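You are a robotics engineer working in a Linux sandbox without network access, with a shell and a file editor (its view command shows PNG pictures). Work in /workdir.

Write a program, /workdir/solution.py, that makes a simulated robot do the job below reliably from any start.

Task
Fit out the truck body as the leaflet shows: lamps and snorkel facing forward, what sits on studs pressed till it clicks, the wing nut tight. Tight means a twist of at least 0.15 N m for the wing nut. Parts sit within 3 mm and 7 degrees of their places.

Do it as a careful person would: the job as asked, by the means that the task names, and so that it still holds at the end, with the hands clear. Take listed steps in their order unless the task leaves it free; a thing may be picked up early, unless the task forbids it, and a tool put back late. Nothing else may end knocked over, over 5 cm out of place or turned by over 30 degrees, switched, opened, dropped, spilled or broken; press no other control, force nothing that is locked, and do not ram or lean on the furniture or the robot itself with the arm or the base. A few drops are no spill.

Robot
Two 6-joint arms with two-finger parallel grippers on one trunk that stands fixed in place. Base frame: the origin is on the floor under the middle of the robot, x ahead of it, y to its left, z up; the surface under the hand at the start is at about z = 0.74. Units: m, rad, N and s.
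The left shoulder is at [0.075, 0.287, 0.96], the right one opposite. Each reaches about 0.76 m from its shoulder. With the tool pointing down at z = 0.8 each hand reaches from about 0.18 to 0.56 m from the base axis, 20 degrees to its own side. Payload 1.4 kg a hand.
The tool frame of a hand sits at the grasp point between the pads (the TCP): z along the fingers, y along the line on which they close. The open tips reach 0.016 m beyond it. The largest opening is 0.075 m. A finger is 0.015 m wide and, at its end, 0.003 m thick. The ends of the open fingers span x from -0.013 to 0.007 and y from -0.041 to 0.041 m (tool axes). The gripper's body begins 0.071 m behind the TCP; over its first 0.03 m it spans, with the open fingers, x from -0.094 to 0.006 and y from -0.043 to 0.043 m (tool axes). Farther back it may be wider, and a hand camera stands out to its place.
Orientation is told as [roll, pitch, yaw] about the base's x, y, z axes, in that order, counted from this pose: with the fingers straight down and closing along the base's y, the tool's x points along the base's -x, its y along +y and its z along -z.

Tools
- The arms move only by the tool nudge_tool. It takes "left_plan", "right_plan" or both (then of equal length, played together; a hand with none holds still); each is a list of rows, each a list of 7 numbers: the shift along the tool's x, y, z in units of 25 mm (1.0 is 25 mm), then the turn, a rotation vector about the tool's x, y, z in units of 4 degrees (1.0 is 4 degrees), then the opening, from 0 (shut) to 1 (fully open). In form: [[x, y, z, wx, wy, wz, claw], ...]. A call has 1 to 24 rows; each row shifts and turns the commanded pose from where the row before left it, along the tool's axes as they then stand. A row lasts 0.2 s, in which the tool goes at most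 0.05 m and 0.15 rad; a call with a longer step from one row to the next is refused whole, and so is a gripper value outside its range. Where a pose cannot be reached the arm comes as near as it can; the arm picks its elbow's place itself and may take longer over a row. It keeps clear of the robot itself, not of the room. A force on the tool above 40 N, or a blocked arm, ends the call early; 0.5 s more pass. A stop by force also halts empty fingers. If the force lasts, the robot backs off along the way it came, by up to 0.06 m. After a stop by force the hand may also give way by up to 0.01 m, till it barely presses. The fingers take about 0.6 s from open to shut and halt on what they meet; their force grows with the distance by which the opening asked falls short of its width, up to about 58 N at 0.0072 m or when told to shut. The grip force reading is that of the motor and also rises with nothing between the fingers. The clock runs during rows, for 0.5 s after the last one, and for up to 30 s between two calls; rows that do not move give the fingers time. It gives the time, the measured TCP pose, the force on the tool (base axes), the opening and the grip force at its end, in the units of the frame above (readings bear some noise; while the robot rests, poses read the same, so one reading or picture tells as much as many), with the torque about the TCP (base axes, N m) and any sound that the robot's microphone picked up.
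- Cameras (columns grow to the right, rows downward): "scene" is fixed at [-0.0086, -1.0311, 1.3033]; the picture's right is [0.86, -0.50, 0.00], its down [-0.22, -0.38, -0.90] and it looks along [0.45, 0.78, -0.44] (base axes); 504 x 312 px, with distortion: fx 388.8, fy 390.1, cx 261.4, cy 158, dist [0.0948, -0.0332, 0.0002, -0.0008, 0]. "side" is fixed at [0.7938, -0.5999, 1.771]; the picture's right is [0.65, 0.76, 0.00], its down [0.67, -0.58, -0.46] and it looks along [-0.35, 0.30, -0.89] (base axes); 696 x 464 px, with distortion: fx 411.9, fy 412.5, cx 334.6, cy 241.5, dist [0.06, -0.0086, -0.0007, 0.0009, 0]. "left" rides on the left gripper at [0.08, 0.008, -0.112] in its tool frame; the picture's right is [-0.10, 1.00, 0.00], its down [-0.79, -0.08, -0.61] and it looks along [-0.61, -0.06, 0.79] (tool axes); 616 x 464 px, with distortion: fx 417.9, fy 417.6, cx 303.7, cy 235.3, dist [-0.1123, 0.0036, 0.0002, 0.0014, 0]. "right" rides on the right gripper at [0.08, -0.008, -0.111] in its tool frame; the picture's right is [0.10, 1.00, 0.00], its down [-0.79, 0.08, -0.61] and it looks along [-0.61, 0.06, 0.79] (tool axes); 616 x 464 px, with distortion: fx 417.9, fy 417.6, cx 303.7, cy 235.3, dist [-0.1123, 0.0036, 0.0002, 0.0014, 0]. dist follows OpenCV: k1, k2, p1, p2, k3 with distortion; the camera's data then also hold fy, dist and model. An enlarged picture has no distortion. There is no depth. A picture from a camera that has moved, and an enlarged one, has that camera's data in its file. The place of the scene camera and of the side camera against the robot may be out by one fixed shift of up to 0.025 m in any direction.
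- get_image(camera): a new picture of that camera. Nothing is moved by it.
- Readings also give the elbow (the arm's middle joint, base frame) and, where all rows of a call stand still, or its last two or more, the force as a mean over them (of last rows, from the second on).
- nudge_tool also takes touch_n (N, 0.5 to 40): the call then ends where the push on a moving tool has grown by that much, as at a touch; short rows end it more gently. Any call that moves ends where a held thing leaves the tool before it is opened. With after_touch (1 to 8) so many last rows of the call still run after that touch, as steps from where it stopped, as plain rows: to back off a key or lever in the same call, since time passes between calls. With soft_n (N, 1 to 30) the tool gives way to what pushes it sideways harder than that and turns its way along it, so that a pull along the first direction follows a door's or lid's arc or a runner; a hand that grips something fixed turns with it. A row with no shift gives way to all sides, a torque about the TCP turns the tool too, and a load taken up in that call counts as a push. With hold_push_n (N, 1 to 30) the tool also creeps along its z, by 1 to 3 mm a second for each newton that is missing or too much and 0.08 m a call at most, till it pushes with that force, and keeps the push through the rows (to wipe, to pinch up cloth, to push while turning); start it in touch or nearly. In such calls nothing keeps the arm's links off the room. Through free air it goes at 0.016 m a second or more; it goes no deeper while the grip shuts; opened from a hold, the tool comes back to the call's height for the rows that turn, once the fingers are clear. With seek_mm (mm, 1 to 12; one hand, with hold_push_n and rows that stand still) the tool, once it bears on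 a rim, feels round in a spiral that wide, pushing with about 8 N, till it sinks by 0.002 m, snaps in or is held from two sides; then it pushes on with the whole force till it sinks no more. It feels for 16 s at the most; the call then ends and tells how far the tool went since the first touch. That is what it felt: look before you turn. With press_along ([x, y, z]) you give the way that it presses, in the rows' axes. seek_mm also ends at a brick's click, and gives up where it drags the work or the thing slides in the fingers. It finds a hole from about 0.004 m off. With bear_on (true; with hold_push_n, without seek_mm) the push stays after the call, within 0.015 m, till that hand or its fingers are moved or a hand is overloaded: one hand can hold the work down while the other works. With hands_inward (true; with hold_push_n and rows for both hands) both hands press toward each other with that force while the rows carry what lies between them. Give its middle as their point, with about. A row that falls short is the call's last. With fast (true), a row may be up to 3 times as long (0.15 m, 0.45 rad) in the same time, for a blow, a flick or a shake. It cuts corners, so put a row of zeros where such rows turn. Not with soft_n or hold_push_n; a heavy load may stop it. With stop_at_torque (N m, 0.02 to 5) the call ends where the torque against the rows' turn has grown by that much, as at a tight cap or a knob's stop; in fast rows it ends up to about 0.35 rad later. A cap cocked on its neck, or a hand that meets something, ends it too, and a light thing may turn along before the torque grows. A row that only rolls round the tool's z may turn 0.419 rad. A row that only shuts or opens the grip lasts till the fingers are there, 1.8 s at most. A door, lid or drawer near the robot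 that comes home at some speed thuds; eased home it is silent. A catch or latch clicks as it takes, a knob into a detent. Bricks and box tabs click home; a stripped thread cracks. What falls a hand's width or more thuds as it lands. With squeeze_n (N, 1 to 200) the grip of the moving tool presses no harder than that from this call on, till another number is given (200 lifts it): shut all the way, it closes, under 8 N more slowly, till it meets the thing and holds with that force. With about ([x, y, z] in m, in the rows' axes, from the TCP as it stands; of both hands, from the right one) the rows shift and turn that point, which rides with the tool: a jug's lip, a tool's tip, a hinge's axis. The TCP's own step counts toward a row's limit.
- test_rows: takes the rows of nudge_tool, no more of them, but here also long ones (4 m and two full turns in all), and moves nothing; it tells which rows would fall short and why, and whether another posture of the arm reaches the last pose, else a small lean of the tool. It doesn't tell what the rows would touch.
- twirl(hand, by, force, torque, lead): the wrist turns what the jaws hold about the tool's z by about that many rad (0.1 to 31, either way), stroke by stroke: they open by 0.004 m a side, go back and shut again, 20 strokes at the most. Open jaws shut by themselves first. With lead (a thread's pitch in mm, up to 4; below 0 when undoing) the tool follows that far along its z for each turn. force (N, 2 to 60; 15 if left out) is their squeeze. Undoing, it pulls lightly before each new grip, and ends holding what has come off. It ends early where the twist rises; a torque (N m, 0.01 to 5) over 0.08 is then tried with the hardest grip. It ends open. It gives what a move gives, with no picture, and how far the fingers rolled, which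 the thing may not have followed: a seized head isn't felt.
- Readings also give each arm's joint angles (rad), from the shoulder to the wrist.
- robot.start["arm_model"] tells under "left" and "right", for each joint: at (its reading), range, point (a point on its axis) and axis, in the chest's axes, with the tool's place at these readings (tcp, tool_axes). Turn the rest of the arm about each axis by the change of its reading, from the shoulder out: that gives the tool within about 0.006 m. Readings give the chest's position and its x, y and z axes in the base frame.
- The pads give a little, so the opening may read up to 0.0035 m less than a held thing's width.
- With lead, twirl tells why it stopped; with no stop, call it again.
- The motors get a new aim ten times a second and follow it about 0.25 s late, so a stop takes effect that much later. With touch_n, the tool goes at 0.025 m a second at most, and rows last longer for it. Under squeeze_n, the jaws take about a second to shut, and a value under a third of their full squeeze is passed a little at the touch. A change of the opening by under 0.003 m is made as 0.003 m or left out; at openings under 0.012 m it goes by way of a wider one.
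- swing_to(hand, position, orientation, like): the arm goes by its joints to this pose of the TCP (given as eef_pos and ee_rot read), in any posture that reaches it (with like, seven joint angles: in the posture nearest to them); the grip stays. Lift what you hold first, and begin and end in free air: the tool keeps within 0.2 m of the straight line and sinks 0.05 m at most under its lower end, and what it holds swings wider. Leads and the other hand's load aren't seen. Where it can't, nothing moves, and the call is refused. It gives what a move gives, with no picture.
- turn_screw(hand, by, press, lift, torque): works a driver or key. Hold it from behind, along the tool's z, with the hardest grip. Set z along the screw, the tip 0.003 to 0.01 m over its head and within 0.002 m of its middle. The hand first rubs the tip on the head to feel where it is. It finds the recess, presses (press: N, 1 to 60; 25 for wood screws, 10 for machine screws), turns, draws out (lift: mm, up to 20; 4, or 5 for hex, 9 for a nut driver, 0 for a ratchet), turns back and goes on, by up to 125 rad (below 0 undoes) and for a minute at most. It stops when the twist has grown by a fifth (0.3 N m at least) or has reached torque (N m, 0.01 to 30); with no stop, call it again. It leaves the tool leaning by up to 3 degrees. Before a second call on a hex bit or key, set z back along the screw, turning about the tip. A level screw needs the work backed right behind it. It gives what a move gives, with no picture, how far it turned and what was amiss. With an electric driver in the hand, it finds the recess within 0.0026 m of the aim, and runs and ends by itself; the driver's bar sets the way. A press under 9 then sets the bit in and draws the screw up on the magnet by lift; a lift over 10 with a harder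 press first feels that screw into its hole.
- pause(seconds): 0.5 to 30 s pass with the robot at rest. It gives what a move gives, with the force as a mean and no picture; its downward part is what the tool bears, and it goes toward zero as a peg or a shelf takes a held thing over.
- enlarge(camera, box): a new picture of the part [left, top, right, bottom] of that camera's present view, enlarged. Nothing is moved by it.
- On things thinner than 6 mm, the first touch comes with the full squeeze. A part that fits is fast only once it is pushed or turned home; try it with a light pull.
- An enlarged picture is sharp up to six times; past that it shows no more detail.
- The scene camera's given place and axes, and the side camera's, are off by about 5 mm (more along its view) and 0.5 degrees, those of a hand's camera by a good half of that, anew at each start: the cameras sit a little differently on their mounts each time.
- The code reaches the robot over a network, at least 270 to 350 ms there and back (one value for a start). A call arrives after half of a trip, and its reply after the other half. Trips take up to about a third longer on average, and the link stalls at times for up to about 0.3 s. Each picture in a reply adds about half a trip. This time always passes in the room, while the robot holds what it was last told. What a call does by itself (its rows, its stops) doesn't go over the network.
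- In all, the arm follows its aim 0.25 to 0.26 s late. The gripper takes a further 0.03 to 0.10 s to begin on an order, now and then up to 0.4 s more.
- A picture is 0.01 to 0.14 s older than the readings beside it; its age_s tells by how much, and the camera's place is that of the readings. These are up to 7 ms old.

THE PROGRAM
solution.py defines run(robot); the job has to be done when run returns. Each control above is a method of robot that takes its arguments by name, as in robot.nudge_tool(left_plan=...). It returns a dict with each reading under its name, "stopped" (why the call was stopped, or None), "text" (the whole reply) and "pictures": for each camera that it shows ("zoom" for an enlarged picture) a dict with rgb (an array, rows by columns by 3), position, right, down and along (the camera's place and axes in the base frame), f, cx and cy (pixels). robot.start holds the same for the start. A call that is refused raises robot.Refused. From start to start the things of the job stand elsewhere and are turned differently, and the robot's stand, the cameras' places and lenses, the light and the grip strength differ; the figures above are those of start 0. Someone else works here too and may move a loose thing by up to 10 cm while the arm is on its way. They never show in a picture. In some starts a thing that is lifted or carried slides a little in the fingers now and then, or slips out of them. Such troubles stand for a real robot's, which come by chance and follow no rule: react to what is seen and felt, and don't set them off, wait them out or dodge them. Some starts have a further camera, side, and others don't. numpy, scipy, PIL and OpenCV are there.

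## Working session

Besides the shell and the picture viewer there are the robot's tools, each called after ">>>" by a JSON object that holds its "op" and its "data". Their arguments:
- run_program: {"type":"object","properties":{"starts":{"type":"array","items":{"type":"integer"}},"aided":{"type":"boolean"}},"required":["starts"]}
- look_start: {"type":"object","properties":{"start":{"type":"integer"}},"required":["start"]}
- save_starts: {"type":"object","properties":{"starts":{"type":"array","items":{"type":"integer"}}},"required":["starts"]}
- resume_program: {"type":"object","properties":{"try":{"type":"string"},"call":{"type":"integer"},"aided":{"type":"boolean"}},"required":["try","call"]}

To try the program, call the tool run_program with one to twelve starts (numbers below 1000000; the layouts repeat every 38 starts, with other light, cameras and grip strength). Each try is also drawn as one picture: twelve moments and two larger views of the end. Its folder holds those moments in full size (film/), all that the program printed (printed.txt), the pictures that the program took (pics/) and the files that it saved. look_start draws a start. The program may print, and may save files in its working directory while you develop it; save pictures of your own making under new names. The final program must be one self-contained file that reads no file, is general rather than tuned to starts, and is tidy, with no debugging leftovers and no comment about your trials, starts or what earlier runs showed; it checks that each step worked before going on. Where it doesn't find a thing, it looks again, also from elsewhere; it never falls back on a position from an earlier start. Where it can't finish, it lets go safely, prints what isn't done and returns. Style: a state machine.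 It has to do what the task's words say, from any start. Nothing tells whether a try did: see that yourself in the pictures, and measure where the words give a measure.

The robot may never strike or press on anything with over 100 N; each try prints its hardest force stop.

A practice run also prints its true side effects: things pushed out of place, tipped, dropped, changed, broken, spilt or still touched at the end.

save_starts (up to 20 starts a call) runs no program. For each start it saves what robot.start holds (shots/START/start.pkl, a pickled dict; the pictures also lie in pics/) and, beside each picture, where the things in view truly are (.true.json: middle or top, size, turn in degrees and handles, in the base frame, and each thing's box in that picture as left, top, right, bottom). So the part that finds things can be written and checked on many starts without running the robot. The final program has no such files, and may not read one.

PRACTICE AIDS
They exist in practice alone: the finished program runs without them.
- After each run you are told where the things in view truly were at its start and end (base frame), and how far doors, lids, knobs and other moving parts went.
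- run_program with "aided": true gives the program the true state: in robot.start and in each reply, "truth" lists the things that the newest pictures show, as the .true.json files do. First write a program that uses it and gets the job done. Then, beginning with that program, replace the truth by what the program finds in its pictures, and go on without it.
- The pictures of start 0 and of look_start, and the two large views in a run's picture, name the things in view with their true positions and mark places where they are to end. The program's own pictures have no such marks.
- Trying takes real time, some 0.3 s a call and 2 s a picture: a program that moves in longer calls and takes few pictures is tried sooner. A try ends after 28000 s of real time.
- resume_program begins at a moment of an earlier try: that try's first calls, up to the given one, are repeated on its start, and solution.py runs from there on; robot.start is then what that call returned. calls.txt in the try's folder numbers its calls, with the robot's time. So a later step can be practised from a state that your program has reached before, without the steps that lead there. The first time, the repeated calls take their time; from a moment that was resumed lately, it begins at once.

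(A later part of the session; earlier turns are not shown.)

```bash
cd /workdir; cat src/a_geometry.py src/b_shapes.py
```

```text
"""Fits out a model truck body as its leaflet shows, with two arms that are guided by their hand cameras."""
import collections
import dataclasses
import functools
import itertools

import cv2
import numpy as np
from scipy import ndimage
from scipy.linalg import block_diag
from scipy.sparse.csgraph import dijkstra
from scipy.spatial import ConvexHull
from scipy.spatial.distance import cdist
from scipy.spatial.transform import Rotation

MM = 1e-3
DEG = np.pi / 180
TABLE_Z = 0.74
X, Y, Z = np.eye(3)
inv = np.linalg.inv
norm = np.linalg.norm


# ---------------------------------------------------------------- poses

def rot_x(a):
    c, s = np.cos(a), np.sin(a)
    return np.array([[1, 0, 0], [0, c, -s], [0, s, c]])


def rot_y(a):
    c, s = np.cos(a), np.sin(a)
    return np.array([[c, 0, s], [0, 1, 0], [-s, 0, c]])


def rot_z(a):
    c, s = np.cos(a), np.sin(a)
    return np.array([[c, -s, 0], [s, c, 0], [0, 0, 1]])


def rot_of(vector):
    return cv2.Rodrigues(np.array(vector, float))[0]


def vector_of(rotation):
    return Rotation.from_matrix(rotation).as_rotvec()


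def pose(rotation=np.eye(3), position=(0, 0, 0)):
    matrix = np.eye(4)
    matrix[:3, :3], matrix[:3, 3] = rotation, position
    return matrix


def shift(offset):
    return pose(position=offset)


def pose_of(step):
    """The pose of a six-vector: a shift and a rotation vector."""
    return pose(rot_of(step[3:]), step[:3])


def step_of(matrix):
    return np.r_[matrix[:3, 3], vector_of(matrix[:3, :3])]


def carry(matrix, points):
    return np.asarray(points) @ matrix[:3, :3].T + matrix[:3, 3]


def unit(vector):
    return vector / (norm(vector, axis=-1, keepdims=True) + 1e-12)


def skew(v):
    return np.array([[0, -v[2], v[1]], [v[2], 0, -v[0]], [-v[1], v[0], 0]])


def adjoint(matrix):
    """Takes a small step in the axes of a pose to the same step in the axes of its parent."""
    rotation = matrix[:3, :3]
    return np.block([[rotation, skew(matrix[:3, 3]) @ rotation], [np.zeros((3, 3)), rotation]])


def gap(a, b):
    """Distance and angle between two poses."""
    step = step_of(inv(a) @ b)
    return norm(step[:3]), norm(step[3:])


# ---------------------------------------------------------------- convex solids (corner points in mm)

def box(xs, ys, zs):
    return np.array(list(itertools.product(xs, ys, zs)), float)


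def rounded(corners, radius):
    """A body with eight corners whose edges are rounded off."""
    outward = np.sign(corners - corners.mean(0))
    arcs = unit(box((0, 1), (0, 1), (0, 1))[1:])
    return (corners[:, None] + radius * outward[:, None] * (arcs - 1)).reshape(-1, 3)


def prism(outline, axis, ends):
    return np.array([np.insert(np.array(point, float), axis, end) for point in outline for end in ends])


def lathe(profile, axis=2, at=(0, 0, 0), sides=24):
    """A body of revolution from (radius, height) pairs."""
    angles = (np.arange(sides) + 0.5) * 2 * np.pi / sides
    grow = 2 / (1 + np.cos(np.pi / sides))
    rings = [prism(grow * radius * np.c_[np.cos(angles), np.sin(angles)], axis, (height,)) for radius, height in profile]
    return np.vstack(rings) + at


def disc(radius, ends, axis=2, at=(0, 0, 0), sides=24):
    return lathe([(radius, end) for end in ends], axis, at, sides)


def rod(start, end, radius):
    start, end = np.array(start, float), np.array(end, float)
    along = unit(end - start)
    across = unit(np.cross(along, (0.8, 0.59, 0.1)))
    return disc(radius, (0, norm(end - start)), sides=10) @ np.array([across, np.cross(along, across), along]) + start


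def hoop(half, top, foot, bend, radius, axis, at):
    """The rods of an upright hoop that spans the given axis."""
    side = [(half, foot)] + [(half - bend + bend * np.cos(a), top - bend + bend * np.sin(a))
                             for a in np.linspace(0, np.pi / 2, 4)]
    path = [np.eye(3)[axis] * u + Z * v + at for u, v in side + [(-u, v) for u, v in side[::-1]]]
    return [rod(a, b, radius) for a, b in zip(path, path[1:])]


class Hull:
    """A convex solid: its planes and its edges."""

    def __init__(self, corners):
        self.corners = corners * MM
        hull = ConvexHull(self.corners)
        self.planes = np.unique(hull.equations.round(7), axis=0)
        self.middle = (self.corners.min(0) + self.corners.max(0)) / 2
        self.radius = norm(self.corners - self.middle, axis=1).max()
        normals = hull.equations[:, :3]
        edges = [(*np.delete(hull.simplices[face], k), face, other)
                 for face, others in enumerate(hull.neighbors) for k, other in enumerate(others)
                 if other > face and normals[face] @ normals[other] < 0.9999]
        edges = np.array(edges)
        self.ends, self.sides = edges[:, :2], normals[edges[:, 2:]]


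class Shape:
    """A thing's look: convex pieces, each (corners, paint, edges). Edges is 'all', 'outline' or 'none'."""

    def __init__(self, pieces):
        self.hulls = [Hull(piece[0]) for piece in pieces]
        self.paints = [piece[1] for piece in pieces]
        self.middles = np.array([hull.middle for hull in self.hulls])
        self.radii = np.array([hull.radius for hull in self.hulls])
        self.corners = np.vstack([hull.corners for hull in self.hulls])
        self.middle = (self.corners.min(0) + self.corners.max(0)) / 2
        self.radius = norm(self.corners - self.middle, axis=1).max()
        first = np.cumsum([0] + [len(hull.corners) for hull in self.hulls])
        shown = [k for k, piece in enumerate(pieces) if piece[2] != 'none'] or [0]
        self.ends = np.vstack([self.hulls[k].ends + first[k] for k in shown])
        self.sides = np.vstack([self.hulls[k].sides for k in shown])
        self.piece = np.concatenate([np.full(len(self.hulls[k].ends), k) for k in shown])
        creased = np.array([piece[2] == 'all' for piece in pieces])[self.piece]
        self.crease = creased & ((self.sides[:, 0] * self.sides[:, 1]).sum(1) < 0.75)

    def cast(self, eye, rays):
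        """For unit rays from one point: distance, piece and face normal of the first hit."""
        depth, piece, normal = np.full(len(rays), np.inf), np.full(len(rays), -1), np.zeros((len(rays), 3))
        offsets = self.middles - eye
        along = offsets @ rays.T
        near = ((offsets ** 2).sum(1)[:, None] - along ** 2 < self.radii[:, None] ** 2) & (along > -self.radii[:, None])
        for k in np.flatnonzero(near.any(1)):
            which, planes = np.flatnonzero(near[k]), self.hulls[k].planes
            slope = rays[which] @ planes[:, :3].T + 1e-12
            reach = -(planes[:, :3] @ eye + planes[:, 3]) / slope
            entries = np.where(slope < 0, reach, -np.inf)
            face = entries.argmax(1)
            entry = entries[np.arange(len(which)), face]
            hit = (entry > 0) & (entry < np.where(slope > 0, reach, np.inf).min(1)) & (entry < depth[which])
            depth[which[hit]], piece[which[hit]], normal[which[hit]] = entry[hit], k, planes[face[hit], :3]
        return depth, piece, normal


# ---------------------------------------------------------------- the things (mm; x forward, z up, origin under the middle)

SIDES = (1, -1)


def stud(x, y, z, square=False):
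    half, shank, top, tip = 2.1, 4.3, 5.8, 1.5
    if square:
        corners = np.vstack([box((-half, half), (-half, half), (0, shank)), box((-tip, tip), (-tip, tip), (top,))])
    else:
        corners = lathe([(half, 0), (half, shank), (tip, top)], sides=12)
    return corners + (x, y, z), 'steel', 'outline'


def pane(corners, thickness, paint='glass'):
    return np.vstack([corners, np.array(corners) - thickness]), paint, 'outline'


def truck_cab():
    back, front, half, belt = -83.2, 74.2, 94.8, 86.6
    roof_back, roof_front, roof_half, roof = -78.4, 41.8, 80.5, 148.6
    cab = np.vstack([box((back, front), (-half, half), (belt - 5,)), box((roof_back, roof_front), (-roof_half, roof_half), (roof,))])
    pieces = [(rounded(cab, 3.3), 'tan', 'outline')]
    for low, high, inward in (((72.8, 82.6, 91.7), (45.8, 72.4, 140.7), X), ((-82.5, 66.6, 105.0), (-80.0, 59.8, 138.7), -X)):
        pieces.append(pane([np.multiply(corner, (1, side, 1)) for corner in (low, high) for side in SIDES], inward))
    low_y, low_z, high_y, high_z = 91.4, 95.2, 82.3, 138.6
    for (a, b), (c, d) in (((-74.2, -21.6), (-69.9, -22.1)), ((-14.0, 62.7), (-13.9, 36.8))):
        for side in SIDES:
            pieces.append(pane(np.vstack([box((a, b), (side * low_y,), (low_z,)), box((c, d), (side * high_y,), (high_z,))]), side * Y))
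    for x, y in ((23.1, 48.0), (-61.2, 58.0)):
        pieces += [stud(x, side * y, roof) for side in SIDES]
    return pieces


def truck_front():
    half, nose, hood, bumper = 94.9, 204.8, 85.9, 35.3
    pieces = [(rounded(box((-82, nose), (-half, half), (58, hood)), 1.0), 'tan', 'outline'),
              (rounded(box((192, nose), (-half, half), (14.5, 80)), 5), 'tan', 'outline'),
              (box((-94, 82), (-half, half), (4, 70)), 'tan', 'none'),
              (box((-215, 195), (-62, 62), (0, 58)), 'black', 'none'),
              (rounded(box((200, 241.6), (-89.7, 89.5), (21.2, bumper)), 2.2), 'bumper', 'outline'),
              (box((nose - 1, 206.8), (-49.7, 49.5), (53.8, 78.8)), 'grille', 'outline'),
              stud(95.7, -79.8, hood, True)]
    stud_x = 226.1
    for side in SIDES:
        pieces += [(disc(10.4, (nose - 1, 207.7), 0, (0, side * 67.9, 68.2)), 'steel', 'outline'),
                   stud(stud_x, side * 62.0, bumper), stud(stud_x, side * 14.0, bumper)]
        pieces += [(box((x - 6.7, x + 6.7), (side * 94, side * 96.7), (72.6, 75.2)), 'black', 'outline') for x in (-65.0, -2.9)]
        for x in (138.0, -152.0):
            arch = [(x + way * u, side * 94.5, v) for way in SIDES for u, v in ((56.4, 10), (39.2, 51.0), (33.5, 56.6))]
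            pieces += [(rod(arch[a], arch[b], 2.4), 'black', 'outline') for a, b in ((0, 1), (2, 5), (3, 4))]
            pieces += [(prism([(x + way * 58, 10), (x + way * 40, 58), (x + way * 68, 58), (x + way * 68, 10)], 1,
                              (side * 90, side * half)), 'tan', 'none') for way in SIDES]
    return pieces


def truck_bed():
    half, tail, front, floor, top, wall = 94.9, -231.9, -84.2, 62.7, 87.1, 4.9
    pieces = [(box((tail + 2, front), (2 - half, half - 2), (floor - 4, floor)), 'slate', 'none'),
              (rounded(box((tail, tail + wall), (-half, half), (12.7, top)), 2.1), 'tan', 'outline'),
              (box((front - 2.0, front + 2), (-half + 2, half - 2), (58, top - 2)), 'tan', 'none'),
              (box((front - 2.1, front), (wall - half, half - wall), (floor, floor + 1)), 'tan', 'outline'),
              (box((tail + 3, tail + wall + 1 / 10), (wall - half, half - wall), (floor, floor + 1)), 'tan', 'outline'),
              (rounded(box((-244.1, -225), (-87.9, 87.9), (17.5, 33.0)), 3.9), 'bumper', 'outline')]
    for side in SIDES:
        pieces += [(rounded(box((tail, front), (side * (half - wall), side * half), (58, top)), 1.7), 'tan', 'outline'),
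                   (box((tail + wall, front), (side * (half - wall - 1 / 10), side * (half - 3)), (floor, floor + 1)), 'tan', 'outline'),
                   (box((-232.7, tail + 1), (side * 76.2, side * 90.1), (56.9, 78.2)), 'red', 'outline'),
                   stud(-113.0, -49.9 + side * 14.0, floor)]
    post = (-157.0, 38.3, 0)
    pieces += [(disc(2.8, (floor, 92), at=post, sides=12), 'iron', 'outline'), (disc(2.5, (92, 104.6), at=post, sides=12), 'steel', 'outline')]
    x, y, deep, wide, rim, pitch, thick = -198.0, -52.1, 8.7, 17.8, 76.5, 11.0, 2.6
    far = pitch + deep + thick
    pieces += [(box((x + a, x + b), (y - wide - thick, y + wide + thick), (floor, rim)), 'black', 'all')
               for a, b in ((-far, thick - far), (deep - pitch, pitch - deep), (far - thick, far))]
    pieces += [(box((x - far, x + far), (y + side * wide, y + side * (wide + thick)), (floor, rim)), 'black', 'all') for side in SIDES]
    holder, lip = (-158.0, -52.0, 0), 76.6
    return pieces + [(disc(10.5, (floor, lip), at=holder), 'black', 'all'), (disc(7.8, (lip - 1, lip + 1 / 20), at=holder), 'shade', 'outline')]


def truck():
    return truck_cab() + truck_front() + truck_bed()


def slab(length, width, low, high):
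    return box((-length / 2, length / 2), (-width / 2, width / 2), (low, high))


def rack():
    deck, middle = 11.4, -10.1
    pieces = [(slab(136.0, 155.7, 0, deck), 'black', 'outline')]
    for side in SIDES:
        pieces += [(corners, 'black', 'outline') for corners in hoop(50.8, 27.9, deck, 8.6, 2.7, 0, (-12.0, side * 77.1, 0))]
        pieces += [stud(60.3, side * y, deck, True) for y in (19.1, 57.3)]
        pieces += [stud(middle + way * 29.0, side * 47.2, deck) for way in SIDES] + [stud(-10.1 + side * 16.0, 0, deck)]
    return pieces


def lamp():
    middle, rim = (0, 0, 18.6), 10.0
    return [(slab(13.7, 13.4, 0, 9.7), 'black', 'outline'),
            (lathe([(5.0, -7), (8.4, -3), (rim, 1.1), (rim, 5.1)], 0, middle), 'black', 'outline'),
            (disc(8.8, (6, 7.0), 0, middle), 'yellow', 'outline')]


def board():
    top = 7.6
    return [(slab(99.6, 27.7, 0, top), 'orange', 'all')] + \
           [(disc(2.9, (top - -0.1, top + 1 / 20), at=(side * 29.0, 0, 0), sides=12), 'hole', 'outline') for side in SIDES]


def pallet():
    return [(slab(64, 80, 0, 4), 'wood', 'outline')] + [(slab(7, 80, 4, 12) + (side * 16, 0, 0), 'wood', 'outline') for side in SIDES]


def latches(spacing, reach, low, high):
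    return [(slab(6, 1, low, high) + (way * spacing, side * (reach - 1 / 2), 0), 'steel', 'outline') for way in SIDES for side in SIDES]


def case():
    return [(rounded(slab(56.5, 34.5, 0, 28.0), 1.1), 'green', 'outline')] + latches(14.0, 18.1, 15.2, 23.9)


def snorkel():
    back, front, low, top, half = -5.7, 9.3, 56.8, 70.2, 5.2
    head = prism([(back, low), (front, low), (front, top), (-1.0, top), (back, 65.3)], 1, (-half, half))
    return [(slab(19.4, 17.3, 0, 10.5), 'black', 'outline'), (disc(5.7, (9, 58), sides=16), 'black', 'outline'),
            (head, 'black', 'outline'), (box((7, front + 4 / 5), (-5, 5), (58, 69)), 'grille', 'none')]


def winch():
    plate, inner, outer = 8.2, 10.9, 22.9
    return [(slab(21.6, 46.0, 0, plate), 'grey', 'all'), (disc(8.9, (-inner, inner), 1, (0, 0, 17.0)), 'steel', 'outline')] + \
           [(rounded(slab(20.0, outer - inner, plate - 1, 26.9) + (0, side * (inner + outer) / 2, 0), 3.0), 'red', 'outline')
            for side in SIDES]


def bull_bar():
    half, rung = 62.0, 42.0
    return [(corners, 'steel', 'outline') for corners in hoop(half, 72.8, 9, 16.1, 4, 1, (0, 0, 0))] + \
           [(rod((0, -half, rung), (0, half, rung), 5 / 2), 'steel', 'outline')] + \
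           [(slab(22.2, 14.0, 0, 10.0) + (0, side * half, 0), 'steel', 'all') for side in SIDES]


def can(paint):
    body = np.vstack([slab(15.4, 33.5, 0, 37.1), slab(14.5, 25.7, 30, 40.1)])
    return [(body, paint, 'outline'), (disc(3.9, (41.5, 44.7), sides=16), 'black', 'outline'), (slab(2, 26, 40, 45), paint, 'none')]


def cooler():
    seam = 27.9
    return [(rounded(slab(34.2, 49.9, 0, seam + 1), 0.2), 'teal', 'outline'), (rounded(slab(34.8, 50.8, seam, 36.3), 2.2), 'white', 'outline')]


def extinguisher():
    radius = 6.8
    return [(lathe([(radius, 0), (radius, 33.5), (5.9, 36.2), (2.1, 39.5)]), 'red', 'outline'),
            (disc(radius + 1 / 10, (16.2, 26.9)), 'white', 'outline'), (disc(2, (39, 44), sides=8), 'steel', 'none'),
            (disc(4.1, (44.0, 45.9), sides=16), 'black', 'outline')]


def ring(inner, outer, ends, count=12):
    """The sectors of a thick-walled tube."""
    angles = np.linspace(0, 2 * np.pi / count, 3)
    outline = np.vstack([outer * np.c_[np.cos(angles), np.sin(angles)], inner * np.c_[np.cos(angles), np.sin(angles)][::2]])
    return [prism(outline, 2, ends) @ rot_z(k * angles[-1]) for k in range(count)]


def tyre():
    top, tread, rim, hub, web = 34.0, 45.5, 25.3, 7.6, 13
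    return [(corners, 'black', 'outline') for corners in ring(rim, tread, (0, top), 16)] + \
           [(corners, 'white', 'outline') for corners in ring(23, rim, (web, top), 16)] + \
           [(disc(rim, (0, web)), 'white', 'none'), (disc(hub, (web, top)), 'white', 'outline'),
            (disc(3.1, (top, top + 1 / 5), sides=16), 'hub', 'outline')]


def wing_nut():
    wing = [(5, 1.9), (15.3, 7.8), (16.0, 13.0), (15.5, 17.1), (13.4, 18.6), (9.5, 18.1), (5, 10.9)]
    thick = 1.3
    return [(disc(6.6, (0, 10.5)), 'brass', 'outline')] + \
           [(prism([(side * u, v) for u, v in wing], 0, (-thick, thick)), 'brass', 'outline') for side in SIDES]


def leaflet():
    return [(prism([(0, 0), (2, 0), (151, 259), (149, 260)], 1, (-212, 212)), 'white', 'outline'),
            (prism([(6, 0), (180, 0), (130, 215)], 1, (-190, 190)), 'white', 'none')]


def finger():
    """The finger on the tool's +y side, when shut."""
    base, knee, tip, front = -59.9, -8.1, 16.1, 5.6
    back_knee, back_tip = -25.0, -6.1
    ribs = [((front, 2.8, tip - 1), (back_tip, 2.2, tip)), ((front, 6.4, knee), (back_knee, 5.0, knee)),
            ((front, 15.9, -32.2), (-38.8, 8.0, -30.6)), ((front, 26.6, base), (-64.0, 17.3, base))]
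    pieces = [(np.array([(x, y * outer, z) for x, y, z in lower + upper for outer in (0, 1)]), 'finger', 'outline')
              for lower, upper in zip(ribs, ribs[1:])]
    return pieces + [(box((-94, front), (0, 21), (-71.0, base)), 'finger', 'none')]


def palm():
    return [(box((-80, -8), (-48, 48), (-92, -78)), 'finger', 'none'), (box((-80, 5), (-45, 45), (-80, -68)), 'finger', 'none'),
            (disc(29, (-200, -90), at=(-44, 0, 0), sides=12), 'finger', 'none')]


def stand():
    """The robot's own table, mast and shoulders."""
    return [(box((-90, 165), (-437, 437), (700, 865)), 'black', 'none'), (disc(45, (860, 1500), at=(-10, 0, 0), sides=8), 'black', 'none')] + \
           [(disc(55, (860, 1010), at=(65, side * 300, 0), sides=8), 'black', 'none') for side in SIDES]
```

```bash
cd /workdir; cat src/c_vision.py
```

```text
# ---------------------------------------------------------------- seeing

# paint: its colour when the table is mid grey, and how widely its lightness and its hue vary
PAINTS = {
    'table': ((140, 140, 140), 0.30, 0.030), 'tan': ((195, 165, 104), 0.40, 0.045), 'black': ((24, 24, 24), 0.42, 0.050),
    'glass': ((34, 40, 42), 0.50, 0.060), 'slate': ((58, 58, 60), 0.40, 0.035), 'bumper': ((76, 76, 78), 0.35, 0.035),
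    'grey': ((85, 85, 85), 0.40, 0.035), 'steel': ((160, 160, 158), 0.60, 0.080), 'iron': ((60, 60, 60), 0.70, 0.060),
    'grille': ((45, 45, 45), 0.80, 0.060), 'white': ((205, 203, 195), 0.25, 0.035), 'hub': ((90, 90, 88), 0.90, 0.040),
    'yellow': ((220, 195, 70), 0.25, 0.100), 'orange': ((205, 100, 40), 0.40, 0.090), 'hole': ((60, 35, 18), 0.60, 0.200),
    'green': ((78, 92, 48), 0.45, 0.060), 'red': ((160, 36, 26), 0.50, 0.130), 'blue': ((24, 55, 135), 0.50, 0.110),
    'teal': ((36, 100, 92), 0.50, 0.110), 'brass': ((150, 112, 34), 0.55, 0.100), 'wood': ((135, 105, 62), 0.45, 0.060),
    'finger': ((42, 42, 41), 0.50, 0.040), 'shade': ((8, 8, 8), 0.35, 0.050),
}
PAINT_INDEX = {name: k for k, name in enumerate(PAINTS)}


def tone(rgb):
    """Log lightness and two hue coordinates."""
    total = rgb[..., 0] + rgb[..., 1] + rgb[..., 2] + 45
    return np.stack([np.log(total), (rgb[..., 0] - rgb[..., 1]) / total, (rgb[..., 1] - rgb[..., 2]) / total], -1)


PAINT_TONES = tone(np.array([paint[0] for paint in PAINTS.values()], np.float32))
PAINT_SPREADS = np.array([(light, hue, hue) for _, light, hue in PAINTS.values()], np.float32)


def likeness(tones, paint):
    """How well tones go with a paint, 0 to 1."""
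    miss = (tones - PAINT_TONES[paint]) / PAINT_SPREADS[paint]
    return (1 + (miss[..., 0] ** 2 + miss[..., 1] ** 2 + miss[..., 2] ** 2) / 6) ** -3


def camera_pose(picture):
    u, _, v = np.linalg.svd(np.c_[picture['right'], picture['down'], picture['along']])
    return pose(u @ v, picture['position'])


class View:
    """A picture without distortion or colour cast."""

    def __init__(self, picture, gain=None):
        self.focus = np.array([picture['f'], picture.get('fy', picture['f'])], float)
        self.centre = np.array([picture['cx'], picture['cy']], float) - 0.5
        rgb = np.asarray(picture['rgb'], np.float32)
        self.size = np.array(rgb.shape[1::-1])
        self.picture = picture  # dev
        if 'dist' in picture:
            matrix = np.array([[self.focus[0], 0, self.centre[0]], [0, self.focus[1], self.centre[1]], [0, 0, 1]])
            maps = cv2.initUndistortRectifyMap(matrix, np.array(picture['dist'], float), None, matrix, tuple(self.size), cv2.CV_32FC1)
            rgb = cv2.remap(rgb, *maps, cv2.INTER_CUBIC, borderMode=cv2.BORDER_REPLICATE).clip(0, 255)
        self.gain, self.rgb, self.taken = self.balance(rgb) if gain is None else gain, rgb, (0, None)
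        self.brighten(self.gain)

    def brighten(self, factor):
        self.rgb = self.rgb * np.float32(factor)
        self.soft = cv2.GaussianBlur(self.rgb, (0, 0), 0.7)
        self.tones, self.likes = tone(self.soft), {}

    @staticmethod
    def balance(rgb):
        pixels = rgb[::4, ::4].reshape(-1, 3)
        tones = tone(pixels)
        grey = (np.abs(tones[:, 1:]).max(1) < 0.05) & (pixels[:, 1] > 85) & (pixels[:, 1] < 215)
        return 140 / np.median(pixels[grey], axis=0) if grey.mean() > 0.03 else np.ones(3)

    def pixels(self, points):
        return points[..., :2] / np.maximum(points[..., 2:], 1e-3) * self.focus + self.centre

    def rays(self, pixels):
        flat = (pixels - self.centre) / self.focus
        return unit(np.concatenate([flat, np.ones_like(flat[..., :1])], -1))

    def holds(self, pixels, border=3):
        return ((pixels >= border) & (pixels <= self.size - 1 - border)).all(-1)

    def like(self, paint):
        if paint not in self.likes:
            self.likes[paint] = likeness(self.tones, paint)
        return self.likes[paint]

    def sharpness(self):
        """How sharply a light, colourless part of the picture changes in each of six directions, 0 to 1."""
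        light = cv2.GaussianBlur(np.log(self.rgb + 15), (0, 0), 1.0)
        light -= cv2.GaussianBlur(light, (0, 0), 4)
        dx, dy = cv2.Sobel(light, cv2.CV_32F, 1, 0) / 8, cv2.Sobel(light, cv2.CV_32F, 0, 1) / 8
        xx, xy, yy = (dx * dx).mean(-1), (dx * dy).mean(-1), (dy * dy).mean(-1)
        pale = (self.tones[..., 0] > PAINT_TONES[0, 0] - 0.75) & (np.abs(self.tones[..., 1:]).max(-1) < 0.06)
        strength = cv2.erode(pale.astype(np.float32), np.ones((5, 5))) * (xx + yy) / (xx + yy + 0.025 ** 2)
        return [strength * (0.5 + ((xx - yy) / 2 * np.cos(a) + xy * np.sin(a)) / (xx + yy + 1e-9)).astype(np.float32) ** 2
                for a in np.arange(6) * np.pi / 3]

    def sharp(self, way, width):
        key = way, round(np.log(width) * 3)
        if key not in self.likes:
            self.likes[key] = cv2.GaussianBlur(self.sharpness[way], (0, 0), 0.7 * width) * (1 + 0.12 * width)
        return self.likes[key]

    def colours(self, pixels):
        grid = pixels.reshape(len(pixels), -1, 2).astype(np.float32)
        return cv2.remap(self.soft, grid, None, cv2.INTER_LINEAR, borderMode=cv2.BORDER_REPLICATE).reshape(*pixels.shape[:-1], 3)


def cast(scene, rays):
    """First hits of camera rays in a list of (shape, pose in the camera): distance, which shape, piece, paint, normal."""
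    count = len(rays)
    depth, which, piece = np.full(count, np.inf), np.full(count, -1), np.full(count, -1)
    paint, normal = np.zeros(count, int), np.zeros((count, 3))
    for k, (shape, place) in enumerate(scene):
        middle = carry(place, shape.middle)
        along = rays @ middle
        near = np.flatnonzero((middle @ middle - along ** 2 < shape.radius ** 2) & (along > -shape.radius))
        if len(near):
            far, part, face = shape.cast(-place[:3, 3] @ place[:3, :3], rays[near] @ place[:3, :3])
            hit = far < depth[near]
            near = near[hit]
            depth[near], which[near], piece[near], normal[near] = far[hit], k, part[hit], face[hit] @ place[:3, :3].T
            paint[near] = np.array([PAINT_INDEX[name] for name in shape.paints])[part[hit]]
    return depth, which, piece, paint, normal


def pixel_slopes(view, place, points, normals):
    seen = carry(place, points)
    scaled = normals * view.focus / seen[:, 2:]
    push = np.c_[scaled, -(scaled * seen[:, :2]).sum(1) / seen[:, 2]] @ place[:3, :3]
    return np.c_[push, np.cross(points, push)]


class Outline:
    """Points along the edges of one shape of a scene that the camera should see, with the paints to both sides."""

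    def __init__(self, view, scene, index, most=400):
        shape, place = scene[index]
        eye = -place[:3, 3] @ place[:3, :3]
        ends = shape.corners[shape.ends]
        facing = (shape.sides * (eye - ends[:, :1])).sum(2) > 0
        edges = np.flatnonzero((facing[:, 0] != facing[:, 1]) | (facing.all(1) & shape.crease))
        seen = carry(place, ends[edges])
        lengths = norm(seen[:, 1] - seen[:, 0], axis=1) * view.focus[0] / np.maximum(seen[..., 2].mean(1), 0.05)
        total = np.r_[0, np.cumsum(lengths)]
        spots = np.arange(1, total[-1], max(2.0, total[-1] / 20000))
        row = np.searchsorted(total, spots) - 1
        share = (spots - total[row]) / lengths[row]
        points = seen[row, 0] + share[:, None] * (seen[row, 1] - seen[row, 0])
        keep = np.flatnonzero((points[:, 2] > 0.02) & view.holds(view.pixels(points), 5))
        self.spacing = 2.0 * max(1, len(keep) // (most * (2 + len(shape.hulls) // 20)))
        keep = keep[::int(self.spacing / 2)]
        row, share, points = row[keep], share[keep], points[keep]
        edge, pixels = edges[row], view.pixels(points)
        along = view.pixels(points + 1e-4 * unit(seen[row, 1] - seen[row, 0])) - pixels
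        normals = unit(np.c_[along[:, 1], -along[:, 0]])
        outward = view.pixels(points + 1e-4 * shape.sides[edge].sum(1) @ place[:3, :3].T) - pixels
        normals *= np.where((normals * outward).sum(1) < 0, -1, 1)[:, None]
        rays = view.rays(np.vstack([pixels - 0.3 * normals, pixels + 1.5 * normals]))
        depth, which, piece, paint, face = (np.reshape(value, (2, len(keep)) + value.shape[1:]) for value in cast(scene, rays))
        distance = norm(points, axis=1)
        own = (which[0] == index) & (piece[0] == shape.piece[edge]) & (depth[0] > distance - 0.012)
        flush = (paint[0] == paint[1]) & ((face[0] * face[1]).sum(1) > 0.9) & (np.abs(depth[1] - distance) < 0.003)
        hidden = (depth[1] < distance - 0.004) & ((which[1] != index) | (paint[1] != paint[0]) & (depth[1] < distance - 0.012))
        keep = np.flatnonzero(own & ~flush & ~hidden)
        self.edge, self.share, self.pixels, self.normals = edge[keep], share[keep], pixels[keep], normals[keep]
        self.points = carry(inv(place), points[keep])
        self.inner, self.outer = paint[0, keep], paint[1, keep]
        self.piece, self.open = shape.piece[self.edge], which[1, keep] < 0
        spread = np.hypot(PAINT_SPREADS[self.inner], PAINT_SPREADS[self.outer])
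        self.contrast = np.clip(norm((PAINT_TONES[self.inner] - PAINT_TONES[self.outer]) / spread, axis=1) / 1.5, 0.25, 1)

    def __len__(self):
        return len(self.edge)

    def slopes(self, view, place):
        """Pixels along the normals, and their change with a small step of the shape in its own axes."""
        moved = ((view.pixels(carry(place, self.points)) - self.pixels) * self.normals).sum(1)
        return moved, pixel_slopes(view, place, self.points, self.normals)

    def evidence(self, near, inside, outside, which=slice(None)):
        """How much the colours right at a spot and a little to both sides speak for each point's edge."""
        inner, outer = self.inner[which, None], self.outer[which, None]
        jump = norm(near[1] - near[0], axis=-1) / (12 + 0.035 * (near[0] + near[1]).sum(-1))
        inside, outside = tone(inside), tone(outside)
        right = (likeness(inside, inner) + 0.02) * (likeness(outside, outer) + 0.12)
        wrong = (likeness(outside, inner) + 0.02) * (likeness(inside, outer) + 0.12)
        return jump ** 2 / (jump ** 2 + 0.12) * np.sqrt(right) * np.minimum(1, 2 * right / (right + wrong)), jump

    def candidates(self, view, reach, count=3):
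        """The likeliest edges along each normal: their offsets in pixels and their weights."""
        steps = np.arange(-reach - 3, reach + 4)
        spots = self.pixels[:, None] + steps[:, None] * self.normals[:, None]
        along = np.c_[-self.normals[:, 1], self.normals[:, 0]][:, None]
        colours = (view.colours(spots) + view.colours(spots + along) + view.colours(spots - along)) / 3
        width = len(steps)
        score, _ = self.evidence((colours[:, 2:-4], colours[:, 4:-2]), colours[:, 1:-5], colours[:, 5:-1])
        rise = norm(colours[:, 2:] - colours[:, :-2], axis=-1)
        before, at, after = (rise[:, k:width - 6 + k] for k in (1, 2, 3))
        score = score * (at >= before) * (at > after) * view.holds(spots[:, 3:-3])
        best = np.argsort(-score, axis=1)[:, :count]
        exact = steps[3:-3] + 0.5 * (after - before) / np.maximum(2 * at - before - after, 1e-3)
        return np.take_along_axis(exact.clip(-reach - 1, reach + 1), best, 1), np.take_along_axis(score, best, 1)

    def contrasts(self, view, places, width, most=120):
        """For many poses at once: how far the paints lie on their proper sides of the outline, -1 to 1."""
        picked = np.flatnonzero(self.inner != self.outer)
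        picked = picked[::max(1, len(picked) // most)]
        points = np.einsum('nij,mj->mni', places[:, :3, :3], self.points[picked]) + places[:, :3, 3]
        pixels = view.pixels(points).astype(np.float32)
        total = np.zeros(len(places))
        alike = (self.inner[picked] == PAINT_INDEX['steel']) & (self.contrast[picked] < 0.4)
        ways = np.round(np.arctan2(self.normals[picked, 1], self.normals[picked, 0]) * 6 / np.pi).astype(int) % 6
        for way in set(ways[alike]):
            rows = np.flatnonzero(alike & (ways == way))
            total += self.contrast[picked[rows]] @ cv2.remap(view.sharp(way, width), pixels[rows], None, cv2.INTER_NEAREST)
        for inner, outer in set(zip(self.inner[picked[~alike]], self.outer[picked[~alike]])):
            rows = np.flatnonzero((self.inner[picked] == inner) & (self.outer[picked] == outer))
            for side in SIDES:
                spots = pixels[rows] - (side * width * self.normals[picked[rows], None]).astype(np.float32)
                own, other = (cv2.remap(view.like(paint), spots, None, cv2.INTER_NEAREST, borderMode=cv2.BORDER_REPLICATE)
                              for paint in (inner, outer))
                total += side * self.contrast[picked[rows]] @ (own / (own + other + 0.05))
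        return total / max(self.contrast[picked].sum(), 1)


def poses_of(steps):
    matrices = np.tile(np.eye(4), (len(steps), 1, 1))
    matrices[:, :3, :3], matrices[:, :3, 3] = Rotation.from_rotvec(steps[:, 3:]).as_matrix(), steps[:, :3]
    return matrices


def root(covariance):
    values, vectors = np.linalg.eigh(covariance)
    return vectors * np.sqrt(values.clip(0))


def search(view, scene, index, spread, effort=1.0):
    """The pose within a given spread (a covariance in the shape's axes) at which its paints show best, and its score."""
    shape, place = scene[index]
    outline = Outline(view, scene, index, 150)
    if len(outline) < 8:
        return place, 0.0
    slopes = outline.slopes(view, place)[1]
    pull, stiffness, basis = slopes.T @ slopes / len(outline), inv(spread), root(spread)
    ranges = np.sqrt(np.linalg.eigvalsh(basis.T @ pull @ basis).clip(0))
    width = np.clip(min(ranges.max(), 0.15 * shape.radius * view.focus[0] / max(carry(place, shape.middle)[2], 0.1)), 2.0, 8.0 / effort)
    random = np.random.default_rng(0)
    steps = 1.3 * random.normal(size=(int(np.clip(6 * np.maximum(1, 3 * ranges / width).prod(), 100, 8000 * effort)), 6)) @ basis.T
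    steps[0] = 0
    while True:
        scores = outline.contrasts(view, place @ poses_of(steps), width)
        order = np.argsort(0.003 * (steps @ stiffness * steps).sum(1) - scores)[:12]
        if width < 1.8 / effort:
            return place @ pose_of(steps[order[0]]), scores[order[0]]
        jitter = random.normal(size=(12, 20, 6)) @ root(inv(stiffness + 4 * pull / width ** 2)).T
        jitter[:, 0] = 0
        steps, width = (steps[order, None] + jitter).reshape(-1, 6), width * 0.8


class Match:
    """The pose of one shape of a scene that fits the edges in a view, starting from a guess."""

    def __init__(self, view, scene, index, spread, guess=None, reaches=(7, 4, 3)):
        shape, expected = scene[index]
        self.place = expected if guess is None else guess
        self.quality, self.length, self.surprise = 0.0, 0.0, 0.0
        stiffness, scene = inv(spread), list(scene)
        scale = view.focus[0] / max(carry(self.place, shape.middle)[2], 0.1)
        noise = np.hypot(0.4, 0.15 * MM * scale)
        for reach in reaches:
            scene[index] = (shape, self.place)
            self.outline = outline = Outline(view, scene, index)
            if len(outline) < 8:
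                self.quality = self.length = 0.0
                return
            reach = int(reach * max(1, noise / 0.7))
            offsets, weights = outline.candidates(view, reach)
            shared = max(1.0, 4 * MM * scale / outline.spacing)
            for sigma in np.geomspace(max(reach / 2.5, 1.5 * noise), 1.5 * noise, 5):
                moved, slopes = outline.slopes(view, self.place)
                misses = offsets - moved[:, None]
                likes = weights * np.exp(-0.5 * (misses / sigma) ** 2)
                shares = likes / (likes.sum(1, keepdims=True) + 0.08)
                self.trust = shares.sum(1) * outline.contrast / (noise ** 2 * shared)
                self.misses = (shares * misses).sum(1) / (shares.sum(1) + 1e-9)
                swell = self.trust @ slopes / (self.trust.sum() + 1 / (0.6 * noise) ** 2)  # all edges may seem to lie outward
                self.information = slopes.T * self.trust @ slopes - np.outer(swell, self.trust @ slopes)
                self.pull = slopes.T @ (self.trust * self.misses) - swell * (self.trust @ self.misses)
                back = step_of(inv(self.place) @ expected)
                step = np.linalg.solve(self.information + stiffness, self.pull + stiffness @ back)
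                self.place = self.place @ pose_of(step)
                self.pull, self.misses = self.pull - self.information @ step, self.misses - slopes @ step
            self.quality = shares.sum(1) @ outline.contrast / outline.contrast.sum()
            self.length = outline.contrast.sum() * outline.spacing / scale
            self.surprise = back @ stiffness @ back


PITCH = 0.05


def ridges(view):
    """Points on the faint bright lines that are printed on the table, and the directions across them."""
    light = cv2.GaussianBlur(view.tones[..., 0], (0, 0), 1.0)
    dx, dy, dxx, dxy, dyy = (cv2.Sobel(light, cv2.CV_32F, a, b) / scale for a, b, scale in ((1, 0, 8), (0, 1, 8), (2, 0, 4), (1, 1, 4), (0, 2, 4)))
    plain = (np.abs(view.tones[..., 1:]).max(-1) < 0.045) & (np.abs(light - PAINT_TONES[0, 0]) < 0.5) & (np.hypot(dx, dy) < 0.03)
    plain = cv2.erode(plain.astype(np.uint8), np.ones((7, 7), np.uint8), borderValue=0) > 0
    if plain.sum() < 2000:
        return np.zeros((0, 2)), np.zeros((0, 2))
    split = np.hypot((dxx - dyy) / 2, dxy)
    bend = split - (dxx + dyy) / 2
    rows, columns = np.nonzero(plain & (bend > 6 * np.median(np.abs(dxx[plain]))) & (split > 0.35 * bend))
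    angle = 0.5 * np.arctan2(-2 * dxy[rows, columns], (dyy - dxx)[rows, columns])
    across = np.c_[np.cos(angle), np.sin(angle)]
    offsets = across * ((across[:, 0] * dx[rows, columns] + across[:, 1] * dy[rows, columns]) / bend[rows, columns])[:, None]
    keep = np.flatnonzero(np.abs(offsets).max(1) < 0.55)
    keep = keep[::max(1, len(keep) // 1200)]
    return (np.c_[columns, rows] + offsets)[keep], across[keep]


def on_plane(place, rays):
    """Where camera rays meet the ground plane of a pose (or of each of many), in the axes of that pose."""
    turned, eye = rays @ place[..., :3, :3], -place[..., None, :3, 3] @ place[..., :3, :3]
    return eye - turned * eye[..., 2:] / np.minimum(turned[..., 2:], -0.02)


class GridMatch:
    """The pose of the table's printed grid in a view."""

    def __init__(self, view, expected, spread, hidden_by=()):
        self.place, self.quality, self.length = expected, 0.0, 0.0
        pixels, across = ridges(view)
        rays = view.rays(pixels)
        keep = (norm(carry(expected, on_plane(expected, rays)), axis=1) < 0.75) & (cast(hidden_by, rays)[1] < 0)
        pixels, across, rays = pixels[keep], across[keep], rays[keep]
        if len(pixels) < 60:
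            return
        ways = unit(on_plane(expected, view.rays(pixels + across[:, ::-1] * (1, -1))) - on_plane(expected, rays))
        if spread[5, 5] > 0.1:
            self.place = expected = expected @ pose(rot_z(np.angle(((ways[:, 0] + 1j * ways[:, 1]) ** 4).sum()) / 4))
            ways = unit(on_plane(expected, view.rays(pixels + across[:, ::-1] * (1, -1))) - on_plane(expected, rays))
        axes = (np.abs(ways[:, 0]) > np.abs(ways[:, 1])).astype(int)
        straight = np.abs(ways).max(1) > 0.94
        pixels, rays, axes = pixels[straight], rays[straight], axes[straight]
        if len(pixels) < 60:
            return
        self.place = self.lock(rays, axes, spread)
        stiffness, rows = inv(spread), np.arange(len(rays))
        for sigma in (4, 3, 2, 1.5, 1, 0.7, 0.7, 0.7):
            points = on_plane(self.place, rays)
            points[rows, axes] = np.round(points[rows, axes] / PITCH) * PITCH
            seen = carry(self.place, points)
            along = view.pixels(seen + 1e-4 * self.place[:3, :3].T[1 - axes]) - view.pixels(seen)
            normals = unit(along[:, ::-1] * (1, -1))
            misses = ((pixels - view.pixels(seen)) * normals).sum(1)
            slopes = pixel_slopes(view, self.place, points, normals)
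            shares = np.exp(-0.5 * (misses / sigma) ** 2)
            trust = shares / (0.4 ** 2 * max(6, shares.sum() / 60))
            self.information, self.pull = slopes.T * trust @ slopes, slopes.T @ (trust * misses)
            back = step_of(inv(self.place) @ expected)
            step = np.linalg.solve(self.information + stiffness, self.pull + stiffness @ back)
            self.place, self.pull = self.place @ pose_of(step), self.pull - self.information @ step
        self.quality, self.length, self.surprise = shares.mean(), shares.sum(), back @ stiffness @ back

    def lock(self, rays, axes, spread):
        """Tries poses till the points fall in step with the lines; of the equal shifts it takes the likeliest."""
        some = np.arange(0, len(rays), max(1, len(rays) // 200))
        eye = shift(inv(self.place)[:3, 3] * (1, 1, 0))
        local = adjoint(inv(eye)) @ spread @ adjoint(inv(eye)).T
        scales = np.minimum(np.sqrt(np.diag(local)), (0, 0, 0.02, 0.05, 0.05, 0.05))
        random, best = np.random.default_rng(0), np.zeros(6)
        for count, share in ((500, 1.2), (150, 0.5), (100, 0.2)):
            steps = best + np.vstack([np.zeros(6), share * scales * random.normal(size=(count, 6))])
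            places = self.place @ eye @ poses_of(steps) @ inv(eye)
            waves = np.exp(2j * np.pi / PITCH * on_plane(places, rays[some])[:, np.arange(len(some)), axes[some]])
            sums = np.stack([waves[:, axes[some] == axis].sum(1) for axis in (0, 1)], 1)
            k = np.abs(sums).sum(1).argmax()
            best = steps[k]
        options = [places[k] @ shift((*(np.angle(sums[k]) / (2 * np.pi) + cells) * PITCH, 0)) for cells in itertools.product((-1, 0, 1), repeat=2)]
        steps = np.array([step_of(inv(self.place) @ option) for option in options])
        return options[(np.linalg.solve(spread, steps.T).T * steps).sum(1).argmin()]
```

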